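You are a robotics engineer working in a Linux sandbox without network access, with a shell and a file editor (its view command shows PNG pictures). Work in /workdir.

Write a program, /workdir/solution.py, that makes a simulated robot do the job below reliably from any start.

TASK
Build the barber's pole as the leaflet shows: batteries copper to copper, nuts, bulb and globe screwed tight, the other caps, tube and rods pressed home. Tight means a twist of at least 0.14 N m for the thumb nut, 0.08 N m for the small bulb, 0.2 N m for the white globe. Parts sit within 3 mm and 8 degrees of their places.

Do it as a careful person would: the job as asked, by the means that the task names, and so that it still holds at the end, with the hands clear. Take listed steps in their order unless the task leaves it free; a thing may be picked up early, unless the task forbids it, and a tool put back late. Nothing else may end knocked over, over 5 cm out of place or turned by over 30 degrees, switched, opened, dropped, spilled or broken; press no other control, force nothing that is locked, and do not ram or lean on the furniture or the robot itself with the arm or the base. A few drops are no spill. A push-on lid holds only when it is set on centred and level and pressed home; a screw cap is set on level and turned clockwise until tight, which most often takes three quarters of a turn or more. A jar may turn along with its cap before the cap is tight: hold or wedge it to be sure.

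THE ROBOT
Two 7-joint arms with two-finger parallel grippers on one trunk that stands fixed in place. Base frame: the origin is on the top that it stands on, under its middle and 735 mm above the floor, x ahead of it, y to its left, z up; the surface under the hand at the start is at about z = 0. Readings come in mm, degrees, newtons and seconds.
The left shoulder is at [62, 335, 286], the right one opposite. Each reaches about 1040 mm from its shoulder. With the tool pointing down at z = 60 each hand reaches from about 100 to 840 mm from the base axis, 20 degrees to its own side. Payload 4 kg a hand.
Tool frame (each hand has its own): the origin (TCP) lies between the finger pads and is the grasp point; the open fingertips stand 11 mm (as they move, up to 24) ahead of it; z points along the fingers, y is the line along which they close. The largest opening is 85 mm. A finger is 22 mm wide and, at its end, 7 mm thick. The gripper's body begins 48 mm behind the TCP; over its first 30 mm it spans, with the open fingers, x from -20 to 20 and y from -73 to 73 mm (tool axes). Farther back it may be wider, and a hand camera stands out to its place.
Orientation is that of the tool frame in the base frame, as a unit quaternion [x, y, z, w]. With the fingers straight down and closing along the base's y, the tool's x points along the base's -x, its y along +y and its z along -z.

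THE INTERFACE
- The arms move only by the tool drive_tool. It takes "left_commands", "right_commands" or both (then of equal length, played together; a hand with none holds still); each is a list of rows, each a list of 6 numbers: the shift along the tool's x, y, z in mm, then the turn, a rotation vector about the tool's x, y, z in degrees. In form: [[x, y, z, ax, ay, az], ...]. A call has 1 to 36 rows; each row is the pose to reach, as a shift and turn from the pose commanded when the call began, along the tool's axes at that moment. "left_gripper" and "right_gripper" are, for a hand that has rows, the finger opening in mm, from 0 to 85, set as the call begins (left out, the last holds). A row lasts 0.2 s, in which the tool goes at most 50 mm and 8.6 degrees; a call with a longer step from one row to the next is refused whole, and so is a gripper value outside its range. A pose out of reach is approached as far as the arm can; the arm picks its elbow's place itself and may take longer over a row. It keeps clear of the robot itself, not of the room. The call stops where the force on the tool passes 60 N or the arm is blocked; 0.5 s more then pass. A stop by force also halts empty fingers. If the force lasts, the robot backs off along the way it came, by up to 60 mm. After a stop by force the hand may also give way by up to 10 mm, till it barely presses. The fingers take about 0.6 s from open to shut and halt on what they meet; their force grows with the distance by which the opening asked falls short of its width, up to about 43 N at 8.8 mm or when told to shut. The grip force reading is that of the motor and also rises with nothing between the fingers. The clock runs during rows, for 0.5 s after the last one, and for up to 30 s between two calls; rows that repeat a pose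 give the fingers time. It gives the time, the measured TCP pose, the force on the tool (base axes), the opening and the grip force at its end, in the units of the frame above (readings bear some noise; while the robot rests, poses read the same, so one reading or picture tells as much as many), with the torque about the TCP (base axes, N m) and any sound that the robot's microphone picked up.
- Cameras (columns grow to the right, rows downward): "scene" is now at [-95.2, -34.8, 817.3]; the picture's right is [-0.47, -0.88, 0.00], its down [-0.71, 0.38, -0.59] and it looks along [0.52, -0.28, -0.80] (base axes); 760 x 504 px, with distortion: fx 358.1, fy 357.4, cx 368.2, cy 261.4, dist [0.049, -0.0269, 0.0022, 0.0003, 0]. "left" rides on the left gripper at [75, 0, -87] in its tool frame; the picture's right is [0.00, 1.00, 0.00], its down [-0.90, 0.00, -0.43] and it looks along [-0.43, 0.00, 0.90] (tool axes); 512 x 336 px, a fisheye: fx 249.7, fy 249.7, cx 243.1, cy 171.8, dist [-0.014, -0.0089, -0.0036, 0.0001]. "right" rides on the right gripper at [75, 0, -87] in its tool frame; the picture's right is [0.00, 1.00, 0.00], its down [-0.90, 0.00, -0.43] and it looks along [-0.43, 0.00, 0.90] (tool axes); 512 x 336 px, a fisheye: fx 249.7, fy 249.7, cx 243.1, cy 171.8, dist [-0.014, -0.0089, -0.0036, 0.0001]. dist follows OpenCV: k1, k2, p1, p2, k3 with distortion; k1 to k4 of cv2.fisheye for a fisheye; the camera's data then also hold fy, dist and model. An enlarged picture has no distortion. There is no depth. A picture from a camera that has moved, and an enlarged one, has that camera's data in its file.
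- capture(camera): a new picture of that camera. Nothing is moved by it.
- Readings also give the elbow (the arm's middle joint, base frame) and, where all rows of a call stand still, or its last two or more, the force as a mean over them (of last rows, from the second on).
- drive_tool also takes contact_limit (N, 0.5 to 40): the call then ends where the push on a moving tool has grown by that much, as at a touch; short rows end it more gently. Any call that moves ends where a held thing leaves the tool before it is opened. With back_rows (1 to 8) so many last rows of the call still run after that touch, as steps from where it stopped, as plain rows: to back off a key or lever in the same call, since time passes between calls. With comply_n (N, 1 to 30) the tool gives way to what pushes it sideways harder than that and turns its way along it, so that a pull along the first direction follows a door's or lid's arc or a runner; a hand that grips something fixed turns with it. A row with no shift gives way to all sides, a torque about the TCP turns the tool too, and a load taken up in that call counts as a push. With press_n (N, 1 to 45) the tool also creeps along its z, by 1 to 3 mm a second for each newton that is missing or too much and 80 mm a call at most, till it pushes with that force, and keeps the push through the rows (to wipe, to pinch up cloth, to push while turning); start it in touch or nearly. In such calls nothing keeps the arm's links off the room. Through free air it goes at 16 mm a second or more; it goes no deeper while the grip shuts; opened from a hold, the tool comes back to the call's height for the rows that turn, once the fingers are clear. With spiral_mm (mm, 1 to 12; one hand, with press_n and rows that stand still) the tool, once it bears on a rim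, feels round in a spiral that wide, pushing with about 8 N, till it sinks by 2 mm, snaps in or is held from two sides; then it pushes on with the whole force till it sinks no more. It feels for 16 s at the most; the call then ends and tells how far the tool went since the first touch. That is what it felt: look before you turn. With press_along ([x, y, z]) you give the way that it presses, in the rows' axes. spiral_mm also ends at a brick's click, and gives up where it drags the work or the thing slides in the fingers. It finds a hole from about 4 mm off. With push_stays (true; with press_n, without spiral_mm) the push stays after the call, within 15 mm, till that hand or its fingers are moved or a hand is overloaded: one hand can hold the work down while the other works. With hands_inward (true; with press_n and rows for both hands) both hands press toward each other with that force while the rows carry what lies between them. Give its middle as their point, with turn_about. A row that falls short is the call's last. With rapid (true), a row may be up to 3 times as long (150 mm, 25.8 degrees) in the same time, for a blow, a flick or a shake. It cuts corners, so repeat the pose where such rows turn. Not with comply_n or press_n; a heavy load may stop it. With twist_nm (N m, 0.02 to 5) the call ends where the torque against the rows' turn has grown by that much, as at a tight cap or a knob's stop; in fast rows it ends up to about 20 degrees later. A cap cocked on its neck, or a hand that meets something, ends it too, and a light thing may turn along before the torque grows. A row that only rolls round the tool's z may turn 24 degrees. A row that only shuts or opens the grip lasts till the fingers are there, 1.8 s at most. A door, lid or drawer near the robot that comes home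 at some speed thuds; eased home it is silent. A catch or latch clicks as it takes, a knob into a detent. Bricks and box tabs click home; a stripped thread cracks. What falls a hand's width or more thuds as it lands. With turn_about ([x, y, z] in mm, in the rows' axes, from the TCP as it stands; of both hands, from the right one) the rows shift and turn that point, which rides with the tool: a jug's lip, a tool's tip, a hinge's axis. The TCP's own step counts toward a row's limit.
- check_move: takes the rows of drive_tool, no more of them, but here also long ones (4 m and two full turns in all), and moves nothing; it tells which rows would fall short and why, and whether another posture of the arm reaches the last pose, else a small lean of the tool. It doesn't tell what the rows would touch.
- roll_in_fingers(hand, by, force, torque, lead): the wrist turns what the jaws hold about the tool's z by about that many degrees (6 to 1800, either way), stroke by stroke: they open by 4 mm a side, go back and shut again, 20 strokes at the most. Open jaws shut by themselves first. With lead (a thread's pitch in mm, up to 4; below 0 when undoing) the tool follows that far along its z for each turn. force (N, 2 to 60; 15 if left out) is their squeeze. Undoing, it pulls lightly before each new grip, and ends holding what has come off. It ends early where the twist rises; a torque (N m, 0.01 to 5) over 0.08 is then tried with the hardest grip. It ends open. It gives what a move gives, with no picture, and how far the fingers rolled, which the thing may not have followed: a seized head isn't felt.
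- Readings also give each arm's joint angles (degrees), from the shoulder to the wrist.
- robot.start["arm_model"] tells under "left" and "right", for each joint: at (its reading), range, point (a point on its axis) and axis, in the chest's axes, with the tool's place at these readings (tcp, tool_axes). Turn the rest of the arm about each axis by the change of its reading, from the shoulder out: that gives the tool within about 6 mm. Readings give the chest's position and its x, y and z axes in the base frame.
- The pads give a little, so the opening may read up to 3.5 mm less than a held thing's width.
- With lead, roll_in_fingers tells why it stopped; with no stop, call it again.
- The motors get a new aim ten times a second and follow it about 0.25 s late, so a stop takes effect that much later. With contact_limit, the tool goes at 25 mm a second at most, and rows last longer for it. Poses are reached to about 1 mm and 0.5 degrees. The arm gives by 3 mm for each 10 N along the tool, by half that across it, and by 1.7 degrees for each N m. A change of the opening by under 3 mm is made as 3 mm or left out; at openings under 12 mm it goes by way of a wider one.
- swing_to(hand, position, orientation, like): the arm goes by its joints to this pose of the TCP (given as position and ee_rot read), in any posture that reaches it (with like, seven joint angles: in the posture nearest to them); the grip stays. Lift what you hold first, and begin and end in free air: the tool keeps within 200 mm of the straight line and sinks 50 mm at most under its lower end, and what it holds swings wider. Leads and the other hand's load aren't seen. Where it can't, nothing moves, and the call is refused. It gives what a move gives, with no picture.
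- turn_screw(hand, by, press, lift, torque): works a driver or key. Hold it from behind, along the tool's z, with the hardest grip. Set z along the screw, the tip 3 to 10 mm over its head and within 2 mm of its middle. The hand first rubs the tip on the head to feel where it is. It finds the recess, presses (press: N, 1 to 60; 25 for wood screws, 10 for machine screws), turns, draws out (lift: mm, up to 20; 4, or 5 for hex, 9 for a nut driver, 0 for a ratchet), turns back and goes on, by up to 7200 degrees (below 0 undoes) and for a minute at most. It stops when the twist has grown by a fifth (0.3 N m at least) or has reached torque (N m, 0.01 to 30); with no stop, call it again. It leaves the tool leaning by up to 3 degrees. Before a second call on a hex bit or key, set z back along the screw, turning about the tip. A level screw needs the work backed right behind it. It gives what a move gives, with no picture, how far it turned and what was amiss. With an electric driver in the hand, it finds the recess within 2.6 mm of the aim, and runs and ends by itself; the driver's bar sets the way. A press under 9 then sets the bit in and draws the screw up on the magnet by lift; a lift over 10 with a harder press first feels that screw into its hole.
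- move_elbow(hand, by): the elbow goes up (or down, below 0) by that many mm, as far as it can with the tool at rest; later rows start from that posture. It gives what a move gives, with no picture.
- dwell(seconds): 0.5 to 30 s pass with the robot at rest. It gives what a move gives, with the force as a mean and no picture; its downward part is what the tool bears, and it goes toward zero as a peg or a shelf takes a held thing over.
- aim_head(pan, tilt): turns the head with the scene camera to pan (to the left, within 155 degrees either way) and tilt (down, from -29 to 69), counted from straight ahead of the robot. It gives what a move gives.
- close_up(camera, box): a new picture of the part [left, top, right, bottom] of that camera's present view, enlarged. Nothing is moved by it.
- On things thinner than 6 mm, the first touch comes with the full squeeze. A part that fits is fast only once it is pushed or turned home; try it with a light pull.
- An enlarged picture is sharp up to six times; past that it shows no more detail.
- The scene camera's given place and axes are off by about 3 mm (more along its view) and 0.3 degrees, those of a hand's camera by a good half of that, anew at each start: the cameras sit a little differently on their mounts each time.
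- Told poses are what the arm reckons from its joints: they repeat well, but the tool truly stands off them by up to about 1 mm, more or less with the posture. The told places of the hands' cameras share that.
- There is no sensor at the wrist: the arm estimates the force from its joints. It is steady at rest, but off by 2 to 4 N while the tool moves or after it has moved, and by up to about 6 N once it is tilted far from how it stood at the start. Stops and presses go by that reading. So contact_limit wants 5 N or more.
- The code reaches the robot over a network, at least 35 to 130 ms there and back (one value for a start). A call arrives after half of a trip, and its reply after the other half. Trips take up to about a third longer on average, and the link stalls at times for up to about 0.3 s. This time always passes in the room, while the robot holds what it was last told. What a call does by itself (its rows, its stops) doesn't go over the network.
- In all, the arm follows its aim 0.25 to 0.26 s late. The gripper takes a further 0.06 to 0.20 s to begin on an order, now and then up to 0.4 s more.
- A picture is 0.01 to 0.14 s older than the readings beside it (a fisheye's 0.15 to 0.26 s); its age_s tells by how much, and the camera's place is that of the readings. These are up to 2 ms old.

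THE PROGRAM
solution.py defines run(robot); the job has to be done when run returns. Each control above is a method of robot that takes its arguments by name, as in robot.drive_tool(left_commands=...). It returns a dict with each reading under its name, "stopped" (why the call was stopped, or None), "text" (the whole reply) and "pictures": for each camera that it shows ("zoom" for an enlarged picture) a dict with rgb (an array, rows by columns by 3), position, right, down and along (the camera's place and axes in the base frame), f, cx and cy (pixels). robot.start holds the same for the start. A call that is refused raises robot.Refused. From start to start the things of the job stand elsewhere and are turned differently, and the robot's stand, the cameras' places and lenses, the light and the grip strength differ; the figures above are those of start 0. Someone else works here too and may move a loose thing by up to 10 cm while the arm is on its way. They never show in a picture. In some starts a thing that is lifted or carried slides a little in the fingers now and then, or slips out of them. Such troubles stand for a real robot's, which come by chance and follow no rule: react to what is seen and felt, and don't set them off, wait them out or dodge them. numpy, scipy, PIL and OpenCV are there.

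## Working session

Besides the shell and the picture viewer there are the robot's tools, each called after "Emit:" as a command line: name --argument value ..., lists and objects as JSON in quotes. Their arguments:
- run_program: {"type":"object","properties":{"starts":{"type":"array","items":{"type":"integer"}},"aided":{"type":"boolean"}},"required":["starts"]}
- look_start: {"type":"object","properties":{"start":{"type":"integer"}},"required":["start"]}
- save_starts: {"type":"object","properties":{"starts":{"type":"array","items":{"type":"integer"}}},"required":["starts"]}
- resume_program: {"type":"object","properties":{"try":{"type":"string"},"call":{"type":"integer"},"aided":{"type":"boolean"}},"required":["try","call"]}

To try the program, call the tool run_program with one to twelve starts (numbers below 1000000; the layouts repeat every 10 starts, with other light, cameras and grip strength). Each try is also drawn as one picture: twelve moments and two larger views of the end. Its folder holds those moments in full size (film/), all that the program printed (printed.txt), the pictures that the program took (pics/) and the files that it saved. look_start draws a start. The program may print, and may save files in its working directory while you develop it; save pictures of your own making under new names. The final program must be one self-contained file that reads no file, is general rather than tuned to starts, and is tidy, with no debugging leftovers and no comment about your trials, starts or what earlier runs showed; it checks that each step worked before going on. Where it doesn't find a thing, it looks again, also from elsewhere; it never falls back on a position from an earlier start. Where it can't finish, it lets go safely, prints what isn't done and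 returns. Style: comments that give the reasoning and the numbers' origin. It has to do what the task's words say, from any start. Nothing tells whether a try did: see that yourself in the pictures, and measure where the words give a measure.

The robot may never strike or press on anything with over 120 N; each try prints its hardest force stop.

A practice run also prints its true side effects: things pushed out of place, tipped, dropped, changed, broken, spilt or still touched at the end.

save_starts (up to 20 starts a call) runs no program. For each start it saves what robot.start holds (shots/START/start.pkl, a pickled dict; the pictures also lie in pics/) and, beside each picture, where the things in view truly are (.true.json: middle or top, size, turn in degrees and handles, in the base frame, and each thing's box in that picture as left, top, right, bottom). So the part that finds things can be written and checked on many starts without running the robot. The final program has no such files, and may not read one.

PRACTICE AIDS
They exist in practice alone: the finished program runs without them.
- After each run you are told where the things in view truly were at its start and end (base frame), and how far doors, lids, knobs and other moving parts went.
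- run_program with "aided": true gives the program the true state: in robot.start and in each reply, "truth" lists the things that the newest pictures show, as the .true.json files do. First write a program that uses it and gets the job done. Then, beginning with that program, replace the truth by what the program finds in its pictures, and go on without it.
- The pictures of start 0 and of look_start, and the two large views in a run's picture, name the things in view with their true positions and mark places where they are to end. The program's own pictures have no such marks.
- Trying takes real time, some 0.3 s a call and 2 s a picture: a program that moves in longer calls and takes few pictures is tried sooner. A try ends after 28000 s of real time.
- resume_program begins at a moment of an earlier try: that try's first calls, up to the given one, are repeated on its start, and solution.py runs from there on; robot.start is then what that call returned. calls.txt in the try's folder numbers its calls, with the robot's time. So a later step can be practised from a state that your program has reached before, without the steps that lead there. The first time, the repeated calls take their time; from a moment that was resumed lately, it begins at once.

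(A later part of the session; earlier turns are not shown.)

```bash
cd /workdir; ls; wc -l src/*.py; cat x/d1.py; cat dev/mk.sh
```

```text
__pycache__
dev
pics
runs
shots
solution.py
src
src_029
src_041
src_044
src_047
start0
x
    63 src/a_base.py
   255 src/b_arm.py
   124 src/c_shapes.py
   184 src/d_parts.py
   272 src/e_vision.py
    32 src/f_eyes.py
   180 src/g_room.py
   248 src/h_find.py
   213 src/i_take.py
   346 src/j_build.py
    14 src/z_run.py
  1931 total
def the(b,kind):
    return min((t for t in b.things if t.kind is kind and not t.built and not t.astray),key=lambda t:apart(t.pose,b.built(FOOT)[0].pose))
def lift(b,t):
    b.locate(t,tilt_and_yaw(b.planned(t,t.pose)[0])[1]); b.take(t,t.pose)
def dropped(b,t):
    t.pose=b.arm.pose@t.held; t.held=None; t.astray=t.fallen=True
    b.arm.fingers(HOLDS[t.part].width+16); log('DROPPED',t,'#%d'%b.arm.robot.n,t.pose[:3,3].round(),b.arm.now.get('heard'))
    b.arm.go(shift(z=50)@b.arm.aim,step=20)
def topple(b,kind,lean=66):
    t=the(b,kind); rep.name=NAMES[kind]; log('== topple',t,'t%.0f'%b.arm.now['clock'])
    lying=next(p for p in TOPPLED if p.kind is kind)
    corners=np.array([c for box in hand_boxes(HOLDS[kind].open) for c in itertools.product(*zip(*box))])
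    def at(l,held):
        T=pose@shift(x=0.25*kind.height*(kind.height>100))@turn(y=l)@DOWN
        return shift(z=5-carry(T,np.vstack([corners,carry(held,kind.cloud)]))[:,2].min())@T
    h=inv(shift(z=HOLDS[kind].tips)@DOWN@shift(z=-tip_reach(HOLDS[kind].width))); t.part=lying; P=b.obstacles(t)
    for pose in b.clearings(t):
        way=[at(l,h) for l in np.linspace(0,lean,8)]
        if all(limber(T,0) for T in way) and clearance(way,hand_boxes(HOLDS[kind].open),P)>8: break
    else: t.part=kind; raise Trouble('no place to topple')
    t.part=kind; lift(b,t)
    b.travel(shift(z=10)@at(0,t.held)); b.arm.play([at(l,t.held) for l in np.linspace(0,lean,14)]+[at(lean,t.held)]); jl(b.arm,'leant')
    dropped(b,t); t.pose=pose.copy(); t.part=lying
    b.arm.go(level(shift(z=100)@b.arm.aim))
    return t
def recover(b,t):
    seat=next(s for s in SEATS if s.part is t.kind)
    try: b.set_up(t,b.built(FOOT)[0].pose@shift(z=100)); log('RECOVERED',t,'t%.0f'%b.arm.now['clock'],tru(b.arm,rep.name,t.pose))
    except Trouble as x:
        log('FAILED',x,tru(b.arm,rep.name,t.pose))
        if b.carried: dropped(b,t)
        return
    if t.kind in (FINIAL,MOTOR): return
    b.set_aside(t,lambda p: (inv(b.built(FOOT)[0].pose)@p)[0,3]**2>330**2 or p[0,3]<330); t.astray=True
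def dead_reckon(b):
    """no wide search: if the first close look fails, look from the side all the same, and trust the pose"""
    real=b.examine
    def find(t):
        s,part,pose=real(t,t.pose[:3,3])
        tr=[q for q in b.arm.now.get('truth',[]) if rep.name in q['name']]
        q=min(tr,key=lambda q:np.hypot(*(q['centre'][:2]-t.pose[:2,3])),default=None)
        log(' TRUTH',q and (q['centre'],q['foot_top_z'],q['yaw'],q['tilt']),'score %.2f'%s)
        if s>0.8:
            t.part,t.pose=part,nearest(pose,part,yaw_of(t.pose))
        else:
            m=carry(t.pose,[0,0,t.part.level]); b.hover(m,150+t.part.radius,min([yaw_of(t.pose)+k for k in (-90,90)],key=lambda y:abs(wrist_roll(upright(*m,y)@DOWN))),slant=.5); b.eyes.picture(m,t.part.radius+35)
            b.hover(m,400,tilt_and_yaw(b.arm.aim)[1]); b.eyes.picture(m,210)
            raise Trouble('not seen')
    b.find=find
def wide(b,t):
    m=np.r_[t.pose[:2,3],0]; b.hover(m+[40,-50,0],400,tilt_and_yaw(b.arm.aim)[1]); b.eyes.picture(m+[40,-50,0],210); log(' wide #%d'%b.arm.robot.n,tru(b.arm,rep.name,t.pose))
def experiment(b,kinds,rods):
    b.step(SEATS[3]); dead_reckon(b)
    for kind in kinds:
        try:
            t=topple(b,kind,{DISC:78,ROD:25,TUBE:35,DRUM:35,SIGN:35,BULB:40,FINIAL:48,HOLDER:56}.get(kind,66)); wide(b,t); recover(b,t)
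        except Trouble as x:
            log('TROUBLE',x)
            if b.carried: dropped(b,b.carried)
    cover=b.built(COVER)[0].pose
    for x,y,z in rods:
        try:
            t=the(b,ROD); rep.name='rod'; lift(b,t); goal=cover@shift(x,y,z-13.3)
            T=goal@inv(t.held); T=level(upright(*T[:3,3],bearing(T)+170)@DOWN)
            b.travel(T); b.arm.play([shift(6*k,4*k,0)@T for k in range(1,4)],grip=30); dropped(b,t); t.pose=upright(*t.pose[:2,3]); t.part=next(p for p in TOPPLED if p.kind is ROD)
            wide(b,t)
            q=[q for q in b.arm.now.get('truth',[]) if 'rod' in q['name'] and q['tilt']>20 and all(apart(o.pose,shift(*q['centre']))>15 for o in b.things if o is not t and o.kind is ROD)]
            log(' RODS',[(k['centre'],k['foot_top_z'],k['yaw'],k['tilt']) for k in q])
            if q: t.pose=upright(*q[0]['centre'][:2])
            recover(b,t)
        except Trouble as x:
            log('TROUBLE',x)
def run(robot):
    b=Builder(Counted(robot))
    try:
        b.get_ready()
        f=b.built(FOOT)[0].pose[:2,3]; L=json.loads(LAYOUTS)
        lay=min(L,key=lambda k:sum(min(np.hypot(t.pose[0,3]-x,t.pose[1,3]-y) for n,x,y,w in L[k] if n==t.part.name) for t in b.things))
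        log('LAYOUT',lay)
        if lay=='2': return experiment(b,[NUT,BULB,KNOB,DISC,TUBE,FINIAL],[])
        if lay=='4': return experiment(b,[ROD,SIGN,DRUM,HOLDER,MOTOR],[(-20,-110,14),(50,30,65),(20,130,14)])
        for seat in SEATS:
            try: b.step(seat)
            except Trouble as x:
                log('SKIP',x); thing=next((t for t in b.things if t.kind is seat.part and not t.built and (t.seated or t.astray or t.held is not None)),None)
                if thing is None: raise
                if thing.held is not None: b.set_aside(thing)
                if thing.seated: thing.built=True
                elif thing.kind in (NUT,BATTERY,KNOB,BULB,FINIAL,SIGN): b.things.remove(thing)
                else: raise
            if b.arm.now['clock']>1700: break
        log('DONE', b.arm.now['clock']); b.withdraw()
    except Trouble as x:
        print('trouble',x); log('GAVE UP',x)
LAYOUTS='{"0": [["white globe", 302, 47, 0], ["striped drum", 285, -299, 0], ["switch cap", 285, 154, 0], ["sign", 221, 88, 0], ["blue top plate", 386, -66, 0], ["thumb nut", 642, -291, 0], ["lamp holder", 537, -93, 0], ["red cover", 575, -416, 0], ["iron foot", 444, -243, 0], ["clear tube", 217, -217, 0], ["drive disc", 755, -404, 0], ["thumb nut", 695, -328, 0], ["motor", 653, -215, 0], ["brass finial", 343, 98, 0], ["guard rod", 194, -62, 0], ["bulb", 441, 45, 0], ["guard rod", 176, -26, 0], ["guard rod", 159, 10, 0], ["guard rod", 141, 46, 0], ["battery", 681, -529, 0], ["battery", 656, -575, 0]], "1": [["striped drum", 291, -306, 0], ["white globe", 255, 4, 0], ["blue top plate", 333, -95, 0], ["switch cap", 321, 93, 0], ["sign", 215, 136, 0], ["thumb nut", 675, -270, 0], ["lamp holder", 481, -85, 0], ["red cover", 570, -429, 0], ["bulb", 387, 2, 0], ["motor", 604, -222, 0], ["thumb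 nut", 692, -326, 0], ["iron foot", 434, -247, 0], ["brass finial", 338, 56, 0], ["drive disc", 762, -456, 0], ["clear tube", 154, -254, 0], ["guard rod", 144, -17, 0], ["battery", 687, -565, 0], ["guard rod", 200, -74, 0], ["guard rod", 117, 11, 0], ["guard rod", 172, -46, 0], ["battery", 649, -600, 0]], "2": [["white globe", 257, 88, 0], ["switch cap", 312, 191, 0], ["lamp holder", 434, 28, 0], ["striped drum", 263, -142, 0], ["blue top plate", 324, -23, 0], ["sign", 145, 96, 0], ["bulb", 394, 80, 0], ["iron foot", 418, -206, 0], ["brass finial", 316, 132, 0], ["motor", 612, -237, 0], ["thumb nut", 674, -191, 0], ["red cover", 556, -361, 0], ["clear tube", 188, -44, 0], ["drive disc", 815, -348, 0], ["thumb nut", 600, -138, 0], ["battery", 674, -499, 0], ["battery", 636, -533, 0], ["guard rod", 101, -98, 0], ["guard rod", 128, -125, 0], ["guard rod", 153, -156, 0], ["guard rod", 74, -67, 0]], "4": [["white globe", 271, 85, 0], ["striped drum", 258, -111, 0], ["switch cap", 277, 206, 0], ["blue top plate", 327, -13, 0], ["lamp holder", 486, -84, 0], ["sign", 213, 161, 0], ["red cover", 544, -392, 0], ["clear tube", 169, -136, 0], ["thumb nut", 716, -378, 0], ["thumb nut", 678, -177, 0], ["bulb", 380, 90, 0], ["motor", 553, -114, 0], ["brass finial", 438, 65, 0], ["iron foot", 413, -194, 0], ["drive disc", 757, -326, 0], ["guard rod", 178, -14, 0], ["guard rod", 153, 18, 0], ["battery", 697, -508, 0], ["guard rod", 128, 49, 0], ["guard rod", 104, 80, 0], ["battery", 658, -541, 0]], "5": [["sign", 104, 44, 0], ["white globe", 234, 54, 0], ["switch cap", 269, 129, 0], ["blue top plate", 363, -39, 0], ["striped drum", 307, -329, 0], ["thumb nut", 683, -254, 0], ["bulb", 444, 52, 0], ["red cover", 608, -404, 0], ["lamp holder", 519, -62, 0], ["thumb nut", 723, -213, 0], ["iron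 foot", 482, -213, 0], ["motor", 644, -171, 0], ["drive disc", 732, -325, 0], ["clear tube", 267, -242, 0], ["brass finial", 406, 100, 0], ["battery", 761, -495, 0], ["battery", 800, -460, 0], ["guard rod", 163, -158, 0], ["guard rod", 85, -65, 0], ["guard rod", 112, -96, 0], ["guard rod", 138, -126, 0]], "6": [["white globe", 256, 76, 0], ["switch cap", 236, 176, 0], ["striped drum", 283, -258, 0], ["lamp holder", 445, 5, 0], ["blue top plate", 331, -15, 0], ["thumb nut", 674, -286, 0], ["thumb nut", 707, -240, 0], ["bulb", 390, 86, 0], ["brass finial", 336, 159, 0], ["red cover", 561, -349, 0], ["clear tube", 226, -79, 0], ["iron foot", 409, -182, 0], ["drive disc", 746, -432, 0], ["motor", 586, -122, 0], ["guard rod", 153, 1, 0], ["battery", 666, -526, 0], ["guard rod", 180, -29, 0], ["guard rod", 125, 30, 0], ["battery", 620, -552, 0], ["guard rod", 98, 59, 0], ["sign", 187, 149, 0]], "9": [["white globe", 295, 45, 0], ["switch cap", 391, 109, 0], ["sign", 220, 102, 0], ["striped drum", 291, -186, 0], ["bulb", 427, 58, 0], ["lamp holder", 475, -99, 0], ["blue top plate", 368, -64, 0], ["red cover", 579, -373, 0], ["thumb nut", 694, -252, 0], ["brass finial", 460, 4, 0], ["iron foot", 434, -242, 0], ["clear tube", 250, -109, 0], ["motor", 657, -177, 0], ["thumb nut", 752, -399, 0], ["drive disc", 783, -481, 0], ["battery", 730, -535, 0], ["battery", 698, -576, 0], ["guard rod", 75, -82, 0], ["guard rod", 165, -160, 0], ["guard rod", 107, -108, 0], ["guard rod", 137, -132, 0]], "3": [["white globe", 252, 79, 0], ["switch cap", 271, 189, 0], ["striped drum", 290, -299, 0], ["blue top plate", 332, -33, 0], ["lamp holder", 471, -20, 0], ["thumb nut", 591, -220, 0], ["thumb nut", 626, -254, 0], ["sign", 207, 150, 0], ["bulb", 390, 100, 0], ["red cover", 538, -369, 0], ["iron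 foot", 408, -201, 0], ["drive disc", 726, -251, 0], ["brass finial", 325, 90, 0], ["motor", 641, -182, 0], ["clear tube", 172, -156, 0], ["battery", 745, -456, 0], ["guard rod", 147, 27, 0], ["battery", 722, -503, 0], ["guard rod", 121, 56, 0], ["guard rod", 67, 116, 0], ["guard rod", 94, 87, 0]], "7": [["switch cap", 328, 180, 0], ["white globe", 194, 86, 0], ["striped drum", 206, -75, 0], ["lamp holder", 428, 11, 0], ["blue top plate", 297, 23, 0], ["thumb nut", 631, -265, 0], ["bulb", 356, 119, 0], ["red cover", 519, -351, 0], ["thumb nut", 641, -161, 0], ["brass finial", 247, 126, 0], ["drive disc", 674, -227, 0], ["iron foot", 371, -172, 0], ["sign", 189, 249, 0], ["clear tube", 202, -220, 0], ["motor", 587, -114, 0], ["guard rod", 139, 11, 0], ["battery", 710, -395, 0], ["battery", 694, -444, 0], ["guard rod", 110, 40, 0], ["guard rod", 54, 98, 0], ["guard rod", 81, 69, 0]], "8": [["lamp holder", 550, -54, 0], ["white globe", 220, 56, 0], ["striped drum", 275, -229, 0], ["switch cap", 378, 110, 0], ["thumb nut", 631, -248, 0], ["blue top plate", 333, -20, 0], ["sign", 154, 102, 0], ["bulb", 410, 61, 0], ["thumb nut", 711, -218, 0], ["iron foot", 449, -192, 0], ["drive disc", 725, -355, 0], ["clear tube", 209, -69, 0], ["red cover", 547, -361, 0], ["motor", 582, -147, 0], ["brass finial", 315, 124, 0], ["battery", 711, -452, 0], ["battery", 664, -472, 0], ["guard rod", 86, -92, 0], ["guard rod", 179, -165, 0], ["guard rod", 148, -140, 0], ["guard rod", 119, -115, 0]]}'
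#!/bin/bash
# mk.sh experiment.py  -> solution.py
cd /workdir; cat src/[a-y]_*.py dev/xlib.py $1 > solution.py; python -m py_compile solution.py && wc -l solution.py
```

```bash
cd /workdir; cat src/a_base.py src/b_arm.py
```

```text
"""Builds the barber's pole from its kit with the right arm.

Lengths are mm, angles degrees, forces N.  A pose is a 4 x 4 matrix in the base frame.
Every part has its own frame: the origin under its middle, z up as it stands on the table.
"""
import contextlib
import copy
import itertools
import math

import cv2
import numpy as np
from scipy.optimize import least_squares
from scipy.spatial.transform import Rotation


class Trouble(Exception):
    """A step did not work out."""


# ----------------------------------------------------------------------------- poses

def shift(x=0.0, y=0.0, z=0.0):
    T = np.eye(4)
    T[:3, 3] = x, y, z
    return T


def turn(x=0.0, y=0.0, z=0.0):
    """A pose that only turns, by this rotation vector."""
    T = np.eye(4)
    T[:3, :3] = Rotation.from_rotvec([x, y, z], degrees=True).as_matrix()
    return T


def upright(x, y, z=0.0, yaw=0.0):
    return shift(x, y, z) @ turn(z=yaw)


def carry(T, points):
    return np.asarray(points, float) @ T[:3, :3].T + T[:3, 3]


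def rotvec(T):
    return Rotation.from_matrix(T[:3, :3]).as_rotvec(degrees=True)


def yaw_of(T):
    return math.degrees(math.atan2(T[1, 0], T[0, 0]))


def wrap(angle, period=360.0):
    return (angle + period / 2) % period - period / 2


def apart(A, B):
    """Distance between two poses, seen from above."""
    return float(np.linalg.norm(A[:2, 3] - B[:2, 3]))


inv = np.linalg.inv
DOWN = turn(y=180)      # fingers straight down, the hand camera looking along the base's x


# ----------------------------------------------------------------------------- the arm

SHOULDER = np.array([62.0, -335.0, 286.0])
WRIST_BACK = 310.0      # TCP to the wrist's bend, from arm_model
ARM_SPAN = 735.0        # upper arm and forearm, from arm_model
CAMERA_PITCH = 25.5     # the hand camera looks inward by asin(0.43)
CAMERA = shift(75, 0, -87) @ turn(y=-CAMERA_PITCH) @ turn(z=90)     # its axes: right, down, along


def bearing(T):
    """Direction from the shoulder to the wrist of a tool pose."""
    wrist = carry(T, [0, 0, -WRIST_BACK]) - SHOULDER
    return math.degrees(math.atan2(wrist[1], wrist[0]))


def tilt_and_yaw(T):
    """Splits a tool pose into a level rotation vector that leans it, and its yaw."""
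    axis = np.cross([0, 0, -1.0], T[:3, 2])
    sine = np.linalg.norm(axis)
    tilt = axis / max(sine, 1e-9) * math.degrees(math.atan2(sine, -T[2, 2]))
    return tilt, yaw_of(turn(*-tilt) @ T @ DOWN)


def level(T):
    """The tool's pose without its lean."""
    return upright(*T[:3, 3], tilt_and_yaw(T)[1]) @ DOWN


def wrist_roll(T):
    """About what the last joint reads at this pose: with the elbow up it is the yaw counted
    from the arm's bearing, less 170 degrees."""
    return wrap(tilt_and_yaw(T)[1] - bearing(T) - 170)


def forearm(T):
    """The forearm's direction with the elbow up.  It is 314 mm long, the upper arm 421 mm, and it
    dips under the line to the wrist by the angle of their triangle."""
    to_wrist = carry(T, [0, 0, -WRIST_BACK]) - SHOULDER
    span = np.linalg.norm(to_wrist)
    slope = math.asin(to_wrist[2] / span) - math.acos((span ** 2 + 314 ** 2 - 421 ** 2) / (2 * span * 314))
    return np.r_[to_wrist[:2] / np.linalg.norm(to_wrist[:2]) * math.cos(slope), math.sin(slope)]


def reachable(T, spare=1.0):
    """Whether the arm takes this pose with its elbow up and its joints off their ends.  Poses to
    work at keep the whole spare; poses on the way may use it up."""
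    to_wrist = carry(T, [0, 0, -WRIST_BACK]) - SHOULDER
    span = np.linalg.norm(to_wrist)
    if not 230 + 15 * spare < span < ARM_SPAN - 4 - 10 * spare or abs(wrist_roll(T)) > 160 - 15 * spare:
        return False
    along = forearm(T)
    if (to_wrist - 314 * along)[:2] @ to_wrist[:2] < (70 * spare - 115) * np.linalg.norm(to_wrist[:2]):
        return False        # the elbow, toward the wall
    return math.degrees(math.acos(along @ T[:3, 2])) < 115 - 5 * spare     # the wrist bends 117 at most


def limber(T, spare):
    """As reachable, for poses that lean far over: there the wrist must not be near straight, nor
    bent upward, and the last joint's angle is reckoned in full."""
    if not reachable(T, spare):
        return False
    along = forearm(T)
    x, y, z = along @ T[:3, :3]
    return T[2, 2] < -0.95 or (z < 0.93 - 0.03 * spare and (T[:3, 2] - z * along)[2] < 0.2 - 0.1 * spare
                               and abs(wrap(math.degrees(math.atan2(y, x)) + 10)) < 155 - 15 * spare)


def tip_reach(opening):
    """How far the fingertips stand ahead of the TCP: they swing on links of 57 mm."""
    return math.sqrt(57.15 ** 2 - (opening / 2 - 4.9) ** 2) - 32.0


def line(start, goal, step):
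    """Poses from start to goal, gentle at both ends.  The yaw goes the way round that the
    last joint allows."""
    tilt0, yaw0 = tilt_and_yaw(start)
    tilt1, yaw1 = tilt_and_yaw(goal)
    about = wrist_roll(goal) - wrist_roll(start) + bearing(goal) - bearing(start)
    swing = about + wrap(yaw1 - yaw0 - about)
    way = goal[:3, 3] - start[:3, 3]
    rows = max(np.linalg.norm(way) / step, math.hypot(swing, np.linalg.norm(tilt1 - tilt0)) / 8)
    speeds = np.ones(1 if rows < 0.3 else math.ceil(rows + 1))
    speeds[[0, -1]] = 0.5
    return [shift(*(start[:3, 3] + s * way)) @ turn(*(tilt0 + s * (tilt1 - tilt0)))
            @ turn(z=yaw0 + s * swing) @ DOWN for s in np.cumsum(speeds) / speeds.sum()]


def rows_from(start, poses):
    return [np.r_[T[:3, 3], rotvec(T)].tolist() for T in inv(start) @ np.array(poses)]


def camera_at(point, yaw, lean=0.0):
    """The tool pose that puts the hand camera at this point."""
    tool = turn(z=yaw) @ DOWN @ turn(y=lean)
    return shift(*(point - (tool @ CAMERA)[:3, 3])) @ tool


class Arm:
    """The right arm, moved by poses in the base frame."""

    def __init__(self, robot):
        self.robot = robot
        self.now = robot.start
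        self.aim = self.pose        # the pose last commanded, from which rows count
        self.loose = 0              # push fits that have popped out and not snapped in again

    def call(self, name, **arguments):
        try:
            self.now = getattr(self.robot, name)(**arguments)
        except self.robot.Refused as refusal:
            raise Trouble(f"the robot refused a move: {refusal}")
        self.aim = self.pose
        heard = str(self.now.get("heard"))
        self.loose = max(self.loose + heard.count("pop") - heard.count("snap"), 0)
        if 'pop' in heard or 'crack' in heard or 'thud' in heard: log('   HEARD', heard, '#%d' % self.robot.n)
        return self.now["stopped"]

    def pose_of(self, hand):
        T = shift(*self.now[hand + "_position"])
        T[:3, :3] = Rotation.from_quat(self.now[hand + "_ee_rot"]).as_matrix()
        return T

    @property
    def pose(self):
        return self.pose_of("right")

    @property
    def opening(self):
        return self.now["right_grip_width"]

    @property
    def force(self):
        return np.array(self.now["right_contact_force"])

    def play(self, poses, grip=None, **options):
        """One call through these poses.  Returns why it was stopped, or None."""
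        if grip is not None:
            options["right_gripper"] = float(np.clip(grip, 0, 85))
        stopped = self.call("drive_tool", right_commands=rows_from(self.aim, poses), **options)
        if not stopped and "press_n" not in options and "comply_n" not in options:
            # The arm ends 0.3 mm off its aim at random, and the aim that rows add up to drifts
            # as much: the middle of the two is the best guess.
            off = inv(poses[-1]) @ self.pose
            if np.linalg.norm(off[:3, 3]) < 3:
                self.aim = poses[-1] @ shift(*off[:3, 3] / 2) @ turn(*rotvec(off) / 2)
        return stopped

    def go(self, *goals, step=45.0, grip=None, settle=False, **options):
        """Straight lines through the goals.  Returns why it was stopped, or None.  A picture needs
        the arm settled: it is 0.25 s old, and the arm then still stood up to 1.6 mm off."""
        poses, at = [], self.aim
        for goal in goals:
            poses += line(at, goal, step)
            at = goal
        poses += [at] * 3 * settle
        while poses:
            back = inv(self.aim)
            count = len(list(itertools.takewhile(
                lambda T: np.linalg.norm(rotvec(back @ T)) < 165, poses[:36])))
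            stopped = self.play(poses[:count], grip=grip, **options)
            if stopped:
                return stopped
            poses, grip = poses[count:], None
            if poses:       # the arm has stopped a little off the line: rejoin it
                poses = line(self.aim, poses[0], step) + poses[1:]
        return None

    def roll(self, angle, grip=None, pitch=0.0, **options):
        """Turns about the tool's axis, clockwise as seen from above, following a thread of this pitch.
        The last joint does 14 degrees a row; if asked for more, the whole arm swings round."""
        angles = np.linspace(0, angle, math.ceil(abs(angle) / 13) + 1)[1:].tolist()
        if grip is not None:
            angles, options["right_gripper"] = [0] * 3 + angles, grip       # time for the fingers
        return self.call("drive_tool", right_commands=[[0, 0, pitch * a / 360, 0, 0, a] for a in angles + [angle] * 2], **options)

    def nudge(self, angle, **options):
        """A small turn about the tool's axis.  Returns the twist then read, which scatters by 0.06 N m."""
        self.call("drive_tool", right_commands=[[0, 0, 0, 0, 0, angle]], **options)
        return self.now["right_ft_torque"][2]

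    def pushing(self, force):
        """The options for a push straight down.  The arm gives outward by 0.05 mm for each newton,
        an eighth of what it gives upward, so the push is aimed that much toward the shoulder."""
        inward = (SHOULDER - self.aim[:3, 3])[:2]
        way = np.r_[0.12 * inward / np.linalg.norm(inward), -1]
        return {"press_n": force, "press_along": (way @ self.aim[:3, :3]).tolist()}

    def lift_elbow(self):
        """The arm lets its elbow drift, and a wall stands close behind the shoulder."""
        wrist, elbow = carry(self.pose, [0, 0, -WRIST_BACK]) - SHOULDER, self.now["right_elbow"] - SHOULDER
        if abs(np.cross(wrist, elbow)[2]) > 60 * np.linalg.norm(wrist[:2]):
            self.call("move_elbow", hand="right", by=300)
            jl(self, 'lifted')

    def swing(self, goal):
        """Goes by the joints to this pose, into the elbow-up posture that all planning assumes."""
        like = [bearing(goal), 15, 0, 72, 0, 70, wrist_roll(goal)]
        return self.call("swing_to", hand="right", position=goal[:3, 3].tolist(), like=like,
                         orientation=Rotation.from_matrix(goal[:3, :3]).as_quat().tolist())

    def fingers(self, opening):
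        self.play([self.aim], grip=opening)
        return self.opening



class LeftArm:
    """The left arm only steadies the pole.  Its hand lies level, one finger over the other, and its
    station is the wrist's bearing and reach from the shoulder, its height, and the fingers' heading."""

    SHOULDER = SHOULDER * [1, -1, 0]
    PARKED = np.array([55.0, 350, 250, 55])

    def __init__(self, arm):
        self.arm, self.station = arm, self.PARKED

    def pose_at(self, station):
        azimuth, reach, z, heading = station
        wrist = self.SHOULDER + carry(turn(z=azimuth), [reach, 0, z])
        return upright(*wrist, heading) @ shift(x=WRIST_BACK) @ turn(y=90) @ turn(z=90)

    def station_at(self, point, heading, short):
        """The station that has the TCP this far short of the point."""
        x, y, z = point - carry(turn(z=heading), [WRIST_BACK + short, 0, 0]) - self.SHOULDER
        return np.array([math.degrees(math.atan2(y, x)), math.hypot(x, y), z, heading])

    def play(self, poses, **options):
        return self.arm.call("drive_tool", left_commands=rows_from(self.arm.pose_of("left"), poses), **options)

    def set_out(self):
        """Goes straight across to its own side, with the last joint turned away from its end,
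        and there takes up the level posture."""
        start, parked = self.arm.pose_of("left"), self.pose_at(self.PARKED)
        way = np.array([330, 720, 380]) - start[:3, 3]
        self.play([shift(*(s * way)) @ start @ turn(z=-70 * s) for s in np.linspace(0, 1, 25)[1:]])
        self.arm.call("swing_to", hand="left", position=parked[:3, 3].tolist(), like=[-55, 50, 0, 127, 0, -88, -90],
                      orientation=Rotation.from_matrix(parked[:3, :3]).as_quat().tolist())

    def go(self, goal, step=40.0, **options):
        """Sweeps round the shoulder to a station.  Returns why it was stopped, or None."""
        way = goal - self.station
        length = np.linalg.norm(way[1:3]) + math.radians(abs(way[0]) * 400 + abs(way[3]) * WRIST_BACK)
        shares = np.linspace(0, 1, math.ceil(length / step) + 2)[1:]
        for part in np.array_split(shares, math.ceil(len(shares) / 34)):
            poses = [self.pose_at(self.station + s * way) for s in part]
            stopped = self.play(poses + poses[-1:], **options)
            if stopped:
                break
        self.station = self.station_at(self.arm.pose_of("left")[:3, 3], self.station[3] + part[-1] * way[3], 0)
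        return stopped

    def fingers(self, opening):
        self.arm.call("drive_tool", left_commands=[[0] * 6], left_gripper=opening)
        return self.arm.now["left_grip_width"]
```

```bash
cd /workdir; dev/mk.sh x/d1.py; cat src/c_shapes.py src/d_parts.py
```

```text
2097 solution.py

# ----------------------------------------------------------------------------- shapes

class Body:
    def moved(self, by):
        body = copy.copy(self)
        body.at, body.middle = by @ self.at, carry(by, self.middle)
        return body


class Lathe(Body):
    """A turned body.  The profile is a closed line of (radius, height) that runs out along
    the underside, up the outside and back in."""

    def __init__(self, profile, at=None):
        self.profile = np.array(profile, float)
        self.at = np.eye(4) if at is None else at
        self.low = self.profile[:, 1].min()
        self.middle = carry(self.at, [0, 0, self.profile[:, 1].mean()])
        cells = np.round((self.profile - [0, self.low]) * 8).astype(np.int32) + 1
        self.section = cv2.fillPoly(np.zeros(cells.max(0)[::-1] + 2, np.uint8), [cells], 1)

    def inside(self, points):
        local = carry(inv(self.at), points)
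        rows, columns = self.section.shape
        row = np.clip((local[..., 2] - self.low) * 8 + 1.5, 0, rows - 1).astype(int)
        column = np.minimum(np.hypot(local[..., 0], local[..., 1]) * 8 + 1.5, columns - 1).astype(int)
        return self.section[row, column] > 0

    def surface(self, spacing):
        """Points all over it."""
        rings = np.vstack([np.linspace(a, b, math.ceil(np.linalg.norm(b - a) / spacing), endpoint=False)
                           for a, b in zip(self.profile, np.roll(self.profile, -1, 0))])
        return carry(self.at, [(r * math.cos(a), r * math.sin(a), z) for r, z in rings
                               for a in np.linspace(0, 2 * np.pi, math.ceil(6.3 * r / spacing) + 3, endpoint=False)])

    def edges(self, eye, spacing):
        """Points and directions of its corners and of its outline as seen from the eye."""
        eye = carry(inv(self.at), eye)
        sides = np.roll(self.profile, -1, 0) - self.profile
        normals = sides[:, ::-1] * [1, -1] / np.linalg.norm(sides, axis=1)[:, None]
        found = []
        for (r, z), side, normal, before in zip(self.profile, sides, normals, np.roll(normals, 1, 0)):
            if r > 0:
                angle = np.linspace(0, 2 * np.pi, int(np.clip(6.3 * r / spacing, 12, 90)), endpoint=False)
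                c, s = np.cos(angle), np.sin(angle)
                sight = np.c_[eye[0] * c + eye[1] * s - r, np.full(len(c), eye[2] - z)]
                front, front_before = sight @ normal > 0, sight @ before > 0
                sharp = normal @ before < 0.87      # a bend under 30 degrees shows no line
                shown = (front != front_before) | (sharp & front)
                found.append(np.c_[r * c, r * s, z + 0 * c, -s, c, 0 * c][shown])
            lean = normal[0] * math.hypot(eye[0], eye[1])
            grazing = (normal[0] * r - normal[1] * (eye[2] - z)) / lean if lean > 1e-6 else 2
            if abs(grazing) < 1:
                count = int(np.clip(np.linalg.norm(side) / spacing, 1, 30))
                along = [r, z] + np.outer((np.arange(count) + 0.5) / count, side)
                for sign in (-1, 1):
                    angle = math.atan2(eye[1], eye[0]) + sign * math.acos(grazing)
                    lift = np.array([[math.cos(angle), math.sin(angle), 0], [0, 0, 1]])
                    found.append(np.c_[along @ lift, np.tile(side @ lift, (count, 1))])
        found = np.vstack(found)
        return carry(self.at, found[:, :3]), found[:, 3:] @ self.at[:3, :3].T


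class Block(Body):
    """A box, given by two opposite corners."""

    def __init__(self, low, high, at=None):
        self.corners = np.array([low, high], float)
        self.at = np.eye(4) if at is None else at
        self.middle = carry(self.at, self.corners.mean(axis=0))

    def inside(self, points):
        local = carry(inv(self.at), points)
        return np.all((local > self.corners[0]) & (local < self.corners[1]), axis=-1)

    def surface(self, spacing):
        ticks = [np.linspace(low, high, math.ceil((high - low) / spacing) + 1) for low, high in self.corners.T]
        return carry(self.at, list(itertools.product(*ticks)))

    def edges(self, eye, spacing):
        eye = carry(inv(self.at), eye)
        front = [eye < self.corners[0], eye > self.corners[1]]
        found = [np.zeros((0, 6))]
        for axis, i, j in itertools.product(range(3), (0, 1), (0, 1)):
            a, b = (axis + 1) % 3, (axis + 2) % 3
            low, high = self.corners[:, axis]
            if front[i][a] or front[j][b]:
                count = int(np.clip((high - low) / spacing, 1, 30))
                edge = np.zeros((count, 6))
                edge[:, axis] = low + (high - low) * (np.arange(count) + 1) / (count + 1)
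                edge[:, a], edge[:, b], edge[:, 3 + axis] = self.corners[i, a], self.corners[j, b], 1
                found.append(edge)
        found = np.vstack(found)
        return carry(self.at, found[:, :3]), found[:, 3:] @ self.at[:3, :3].T


def post(radius, low, high, x=0.0, y=0.0, bore=0.0):
    return Lathe([(bore, low), (radius, low), (radius, high), (bore, high)], shift(x, y))


def hidden(points, eye, bodies):
    """Which points lie behind one of the bodies.  The first 1.5 mm of a ray are left out, as
    it sets out from a surface; its steps grow, since only near things are thin."""
    toward = eye - points
    toward /= np.linalg.norm(toward, axis=1)[:, None]
    rays = points[:, None] + toward[:, None] * np.geomspace(1.5, 120, 40)[:, None]
    behind = np.zeros(len(points), bool)
    for body in bodies:
        behind |= body.inside(rays).any(axis=1)
    return behind


def seen_edges(bodies, eye, spacing, screens=()):
    """The edges of the bodies that neither they nor the screens hide from the eye."""
    points, directions = map(np.vstack, zip(*(body.edges(eye, spacing) for body in bodies)))
    directions /= np.linalg.norm(directions, axis=1)[:, None]
    # Set out from just beside the edge, on either side: an outline is hidden on one side only.
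    beside = np.cross(directions, eye - points)
    beside *= 0.3 / (np.linalg.norm(beside, axis=1)[:, None] + 1e-9)
    everything = list(bodies) + list(screens)
    shown = ~(hidden(points + beside, eye, everything) & hidden(points - beside, eye, everything))
    return points[shown], directions[shown]


# ----------------------------------------------------------------------------- the kit
# Shapes were measured in enlarged pictures of the parts, to about 0.3 mm.

def band(inner, outer, z):
    """Points that cover a ring."""
    return np.array([(r * math.cos(a), r * math.sin(a), z) for r in np.linspace(inner, outer, 3)
                     for a in np.linspace(0, 2 * np.pi, 20, endpoint=False)])


def strip(x0, x1, y0, y1, z):
    return np.array([(x, y, z) for x in np.linspace(x0, x1, 8) for y in np.linspace(y0, y1, 4)])


class Part:
    """bodies: its shape, the main body first.  level: the height of its plainest outline from
    above.  patches: its colours.  period: the turn after which it looks the same (0: any).
    rest: how high it stands over the table as laid out, in the wooden rack given."""

    def __init__(self, name, bodies, level, patches, period=0, rest=0.0, rack=None, is_round=True):
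        self.name, self.bodies, self.level, self.patches = name, bodies, level, patches
        self.period, self.rest, self.round = period, rest, is_round
        self.rack = rack.surface(9) - [0, 0, rest] if rack else np.zeros((0, 3))
        self.kind, self.tilt, self.lie = self, 0.0, np.eye(4)
        points, directions = seen_edges(bodies[:1] if is_round else bodies, np.array([0, 0, 2000.0]), 1.5)
        near = (abs(points[:, 2] - level) < 14) & (abs(directions[:, 2]) < 0.5)
        self.outline = points[near], directions[near]
        self.radius = np.hypot(*points[:, :2].T).max()
        self.cloud = np.vstack([body.surface(9) for body in bodies])
        self.box = self.cloud.min(axis=0), self.cloud.max(axis=0)
        self.height = self.box[1][2]


class Toppled(Part):
    """A part of that kind as it lies after a fall: spun about its axis, then tilted over toward x.
    Its frame is on the table, under the point of its axis that is middle from its bottom.  width:
    its width there.  grip: where on its axis it is taken to be stood up, if not there."""

    def __init__(self, kind, tilt, middle, width, colour, spin=0, grip=None, period=360):
        lie = turn(y=tilt) @ turn(z=spin) @ shift(z=-middle)
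        cloud = carry(lie, kind.cloud)
        axis, top = -cloud[:, 2].min(), np.ptp(cloud[:, 2])
        lie = shift(z=axis) @ lie
        if tilt == 180:
            level, period, patch = top, 0, band(0.28 * width, 0.4 * width, top)
        else:
            level, patch = axis, strip(0.6 * cloud[:, 0].min(), 0.6 * cloud[:, 0].max(), -width / 4, width / 4, axis + 0.4 * width)
        super().__init__(kind.name, [body.moved(lie) for body in kind.bodies], level, [(colour, patch)], period, is_round=not period)
        self.kind, self.tilt, self.lie, self.width = kind, tilt, lie, width
        self.axis, self.grip = axis, carry(lie, [0, 0, grip or middle])


STUD_X, BAY_Y, SOCKET_XY, PIN_Y, SLOT_Y = 64.0, 42.0, 32.5, 64.0, -64.0
FLOOR_Z, DECK_Z = 12.0, 32.7        # the tops of the foot's plate and of the cover
CORNERS = [(x * SOCKET_XY, y * SOCKET_XY) for x, y in ((1, 1), (-1, 1), (-1, -1), (1, -1))]

FOOT = Part("iron foot", [Lathe([(0, 0), (88, 0), (88, 10), (86, FLOOR_Z), (0, FLOOR_Z)])]
            + [Lathe([(0, 12), (7, 12), (7, 42), (3, 42), (3, 57.5), (2, 59), (0, 59)], shift(x)) for x in (-STUD_X, STUD_X)]
            + [Block((x - 1.3, y - 7, 12), (x + 1.3, y + 7, 29.5)) for x in (-27, 27) for y in (-BAY_Y, BAY_Y)],
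            12, [("dark", band(20, 80, 12))], period=180)
COVER = Part("red cover", [Lathe([(5.6, 30), (85, 0), (85, 28), (84, 31), (81, DECK_Z), (26, DECK_Z), (26, 46),
                                  (23, 46), (23, DECK_Z), (5.6, DECK_Z)])]
             + [post(8.3, DECK_Z, 42, x, y, bore=5.2) for x, y in CORNERS]
             + [post(3.8, DECK_Z - 0.1, DECK_Z + 0.1, x) for x in (-STUD_X, STUD_X)] + [post(2.1, DECK_Z, 42, 0, PIN_Y)]
             + [Block((-21.5, SLOT_Y + y - 1.3, DECK_Z), (21.5, SLOT_Y + y + 1.3, 42)) for y in (-4.3, 4.3)],
             DECK_Z, [("red", band(56, 78, DECK_Z))], period=360)
BATTERY = Part("battery", [Lathe([(0, -25), (12, -25), (12.9, -24), (12.9, 8.5), (13, 8.5), (13, 22.5), (12, 23.5), (3, 23.5), (3, 25), (0, 25)], shift(z=13) @ turn(y=90))], 13,
               [("blue", strip(-20, 4, -9, 9, 20)), ("copper", strip(12, 21, -9, 9, 20))], period=360,
               rest=6, rack=Block((-34, -23, 0), (34, 23, 9)), is_round=False)
MOTOR = Part("motor", [Lathe([(0, 12), (16.5, 12), (16.5, 21.5), (16, 22), (5, 22), (5, 24), (3, 24), (3, 46.5), (2, 48), (0, 48)]),
                       Block((-19.8, -16.8, 0.6), (19.8, 16.8, 11.4))],
             22, [("grey", band(7, 14, 22))], period=180)
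NUT = Part("thumb nut", [post(10.5, 0, 14, bore=3.4)], 14, [("brass gleam", band(5.5, 8.5, 14)), ("hole", band(0, 0.8, 14))])
KNOB = Part("switch cap", [Lathe([(0, 0), (9.5, 0), (9.5, 15), (8.6, 16), (0, 16)])], 15, [("dark", band(0, 7, 16)), ("wood", band(17, 19, 0))])
DISC = Part("drive disc", [Lathe([(0, 0), (21.5, 0), (21.5, 4), (18.6, 4), (18.6, 8), (16.6, 10), (8, 10), (8, 29), (7.3, 30), (0, 30)])], 4,
            [("dark", band(3, 16, 12))])
DRUM = Part("striped drum", [post(21.2, 0, 140, bore=19)], 140, [("white", band(19.7, 20.3, 140))])
TUBE = Part("clear tube", [post(29.4, 0, 160, bore=26.7)], 160, [("glass", band(27.8, 28.7, 160))])
ROD = Part("guard rod", [Lathe([(0, 0), (5, 0), (5, 160), (3.5, 160), (3.5, 169), (1.5, 172), (0, 172)])], 160,
           [("steel", band(1, 4, 163)), ("wood", band(10, 13, 160))], rest=6, rack=post(45, 0, 32))
ROD_TOP = [Lathe([(0, 150), (5, 150), *ROD.bodies[0].profile[2:]])]      # what shows of it over the fingers
PLATE = Part("blue top plate", [Lathe([(0, 0), (26.5, 0), (26.5, 7), (56, 7), (56, 10.5), (55, 12), (25.5, 12), (25.5, 23.5), (18.3, 23.5), (18.3, 32.3),
                                       (13.5, 32.3), (13.5, 12), (0, 12)])]
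             + [post(4.3, 11.9, 12.1, x, y) for x, y in CORNERS], 12, [("blue", band(32, 52, 12))], period=90)
HOLDER = Part("lamp holder", [Lathe([(0, 0), (13, 0), (13, 32), (12.4, 32.8), (7.1, 32.8), (7.1, 21.5), (0, 21.5)])], 32, [("white", band(8.5, 11.5, 33))])
BULB = Part("bulb", [Lathe([(0, 0), (6.5, 0), (6.5, 12), (11.6, 21), (11.5, 36), (4, 44), (0, 44)])], 33,
            [("yellow", band(1, 9, 40))], rest=3, rack=post(19, 0, 16))
GLOBE = Part("white globe", [Lathe([(0, 0), (22.7, 0)] + [(30.1 * math.cos(a), 31 + 30.1 * math.sin(a)) for a in np.radians(np.arange(-41, 86, 14))]
                                   + [(3, 61.1), (3, 67.5), (2.1, 69), (0, 69)])], 31, [("white", band(10, 22, 52))])
FINIAL = Part("brass finial", [Lathe([(0, 0), (7, 0), (7, 7.5), (5, 10.5), (8.9, 15), (8.9, 19.5), (1, 27.8), (0, 27.8)])], 19,
              [("brass", band(1, 7, 22))])
SIGN = Part("sign", [Block((-29.7, -2.5, 10), (29.7, 2.5, 40))], 40, [("white", strip(-26, 26, -0.8, 0.8, 40)), ("wood", band(38, 42, 20))],
            period=180, rest=5.5, rack=Block((-30, -20, 0), (30, 20, 16)), is_round=False)

KIT = {FOOT: 1, BATTERY: 2, MOTOR: 1, COVER: 1, NUT: 2, KNOB: 1, DISC: 1, DRUM: 1, TUBE: 1, ROD: 4,
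       PLATE: 1, HOLDER: 1, BULB: 1, GLOBE: 1, FINIAL: 1, SIGN: 1}

# The ways in which parts come to rest.  The drum and the tube are stood up by their upper ends,
# where their walls miss the palm.
TOPPLED = [
    Toppled(MOTOR, 90, 11, 39.6, "grey", spin=90), Toppled(MOTOR, 108, 11, 33.4, "grey"),
    Toppled(NUT, 90, 7, 20.7, "brass gleam", period=180), Toppled(NUT, 180, 7, 20.7, "brass gleam"),
    Toppled(KNOB, 90, 8, 19.3, "dark"), Toppled(KNOB, 180, 8, 19.3, "dark"),
    Toppled(DISC, 118, 3, 43, "dark"),
    Toppled(DRUM, 90, 70, 42, "red white blue", grip=115, period=180),
    Toppled(TUBE, 90, 80, 58.8, "glass wood", grip=135, period=180), Toppled(TUBE, 180, 140, 58.8, "glass wood"),
    Toppled(ROD, 90, 84, 10, "steel"),
    Toppled(HOLDER, 90, 16, 26, "white", period=180), Toppled(HOLDER, 180, 16, 26, "white"),
    Toppled(BULB, 90, 26, 23, "yellow"),
    Toppled(FINIAL, 83, 15, 17.8, "brass"),
    Toppled(SIGN, 90, 23, 60, "white", spin=90),
]
UPSIDE_DOWN = {part.kind: part for part in TOPPLED if part.tilt == 180}


class Hold:
    """How a part is taken.  tips: the height on the part down to which the fingertips go.
    width: the part's width there.  yaws: the tool's yaws on the part (None: any).  squeeze:
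    by how much the fingers are told to shut past the width (None: all the way).  aside: how
    far from the middle of the pads it lies."""

    def __init__(self, tips, width, yaws=None, squeeze=None, spare=14.0, aside=0.0):
        self.tips, self.width, self.yaws, self.squeeze, self.aside = tips, width, yaws, squeeze, aside
        self.shut = 0.0 if squeeze is None else width - squeeze
        self.open = width + spare


HOLDS = {
    BATTERY: Hold(5, 25.8, (0, 180), spare=10),         # the other battery lies 26 mm off
    MOTOR: Hold(13, 33, (90, 270)),                     # the fingers stay clear of the batteries
    COVER: Hold(DECK_Z + 2, 52, (0, 90, 180, 270)),     # by its ring, between the sockets
    NUT: Hold(2.5, 20.5),
    KNOB: Hold(3, 19.5),
    DISC: Hold(14, 16),                                 # the fingertips stay over the cover's ring
    DRUM: Hold(108, 42, squeeze=4),                     # card
    TUBE: Hold(128, 58.8),
    ROD: Hold(133, 10, spare=10, aside=-4),             # aside, as the fingers pass close by the tube
    PLATE: Hold(14, 51, (0, 90, 180, 270)),             # by its lower boss, between the rods' tips
    HOLDER: Hold(23, 26),                               # the rest of it goes into the plate
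    BULB: Hold(19, 23),
    GLOBE: Hold(19, 60, spare=16),
    FINIAL: Hold(7, 17.8),
    SIGN: Hold(20, 60, (90, 270), spare=12),
}
HOLDS.update({part: Hold(max(part.axis - 9, 1), part.width, None if part.round else (0, 180), HOLDS[part.kind].squeeze)
              for part in TOPPLED})


class Seat:
    """Where a part goes: at place on its support.  rim: how high over its place it stands if it
    misses.  clear: how high it has to be brought in.  snaps: it is a push fit.  thread: its
    pitch, the turns that it takes, and the twist in N m to which it is tightened.  marks: what
    the place is found by, if not by the support's own shape."""

    def __init__(self, part, support, place, rim, clear=0.0, rests=0.0, snaps=False, thread=None, marks=None):
        self.part, self.support, self.place, self.snaps, self.thread = part, support, place, snaps, thread
        self.rim, self.clear, self.marks = rim, max(rim, clear), marks
        self.on_top = support in (PLATE, HOLDER, GLOBE)
        self.feels = part in (BATTERY, MOTOR, COVER, NUT, KNOB, DISC)
        self.rests = rests or (thread[0] * thread[1] if thread else 1.0 if snaps else 0.0)


CAGE = [post(29.4, DECK_Z + 150, DECK_Z + 160, bore=26.7)] + [
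    Lathe(ROD.bodies[0].profile, shift(x, y, DECK_Z)) for x, y in CORNERS]

# The leaflet's steps.  The bay at +y has its copper contact at +x, and so has a battery its copper end.
SEATS = [
    *(Seat(BATTERY, FOOT, turn(z=yaw) @ shift(0, BAY_Y, FLOOR_Z), 18) for yaw in (180, 0)),
    Seat(MOTOR, FOOT, shift(z=FLOOR_Z), 7),
    Seat(COVER, FOOT, shift(z=13.3), 17, clear=47, marks=FOOT.bodies[1:3]),
    *(Seat(NUT, FOOT, shift(x, 0, 46), 13, thread=(1.0, 6.05, 0.2), marks=[stud])
      for x, stud in zip((-STUD_X, STUD_X), FOOT.bodies[1:3])),
    Seat(KNOB, COVER, shift(0, PIN_Y, DECK_Z), 10, snaps=True, marks=COVER.bodies[7:8]),
    Seat(DISC, MOTOR, shift(z=39), 9, snaps=True, marks=MOTOR.bodies[:1]),
    Seat(DRUM, DISC, shift(z=4), 6, clear=26, marks=DISC.bodies),
    Seat(TUBE, COVER, shift(z=DECK_Z), 14, clear=150, snaps=True),
    *(Seat(ROD, COVER, shift(x, y, DECK_Z), 10, snaps=True) for x, y in CORNERS),
    Seat(PLATE, COVER, shift(z=DECK_Z + 153), 12, clear=19, snaps=True, marks=CAGE),
    Seat(HOLDER, PLATE, shift(z=12), 21, rests=13, snaps=True),
    Seat(BULB, HOLDER, shift(z=20.5), 13, thread=(2.5, 3.0, 0.13), marks=HOLDER.bodies),
    Seat(GLOBE, PLATE, shift(z=24), 9, clear=55, thread=(3.0, 2.0, 0.28)),
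    Seat(FINIAL, GLOBE, shift(z=61), 8, snaps=True, marks=GLOBE.bodies),
    Seat(SIGN, COVER, shift(0, SLOT_Y, DECK_Z), 10, marks=COVER.bodies[8:]),
]
```

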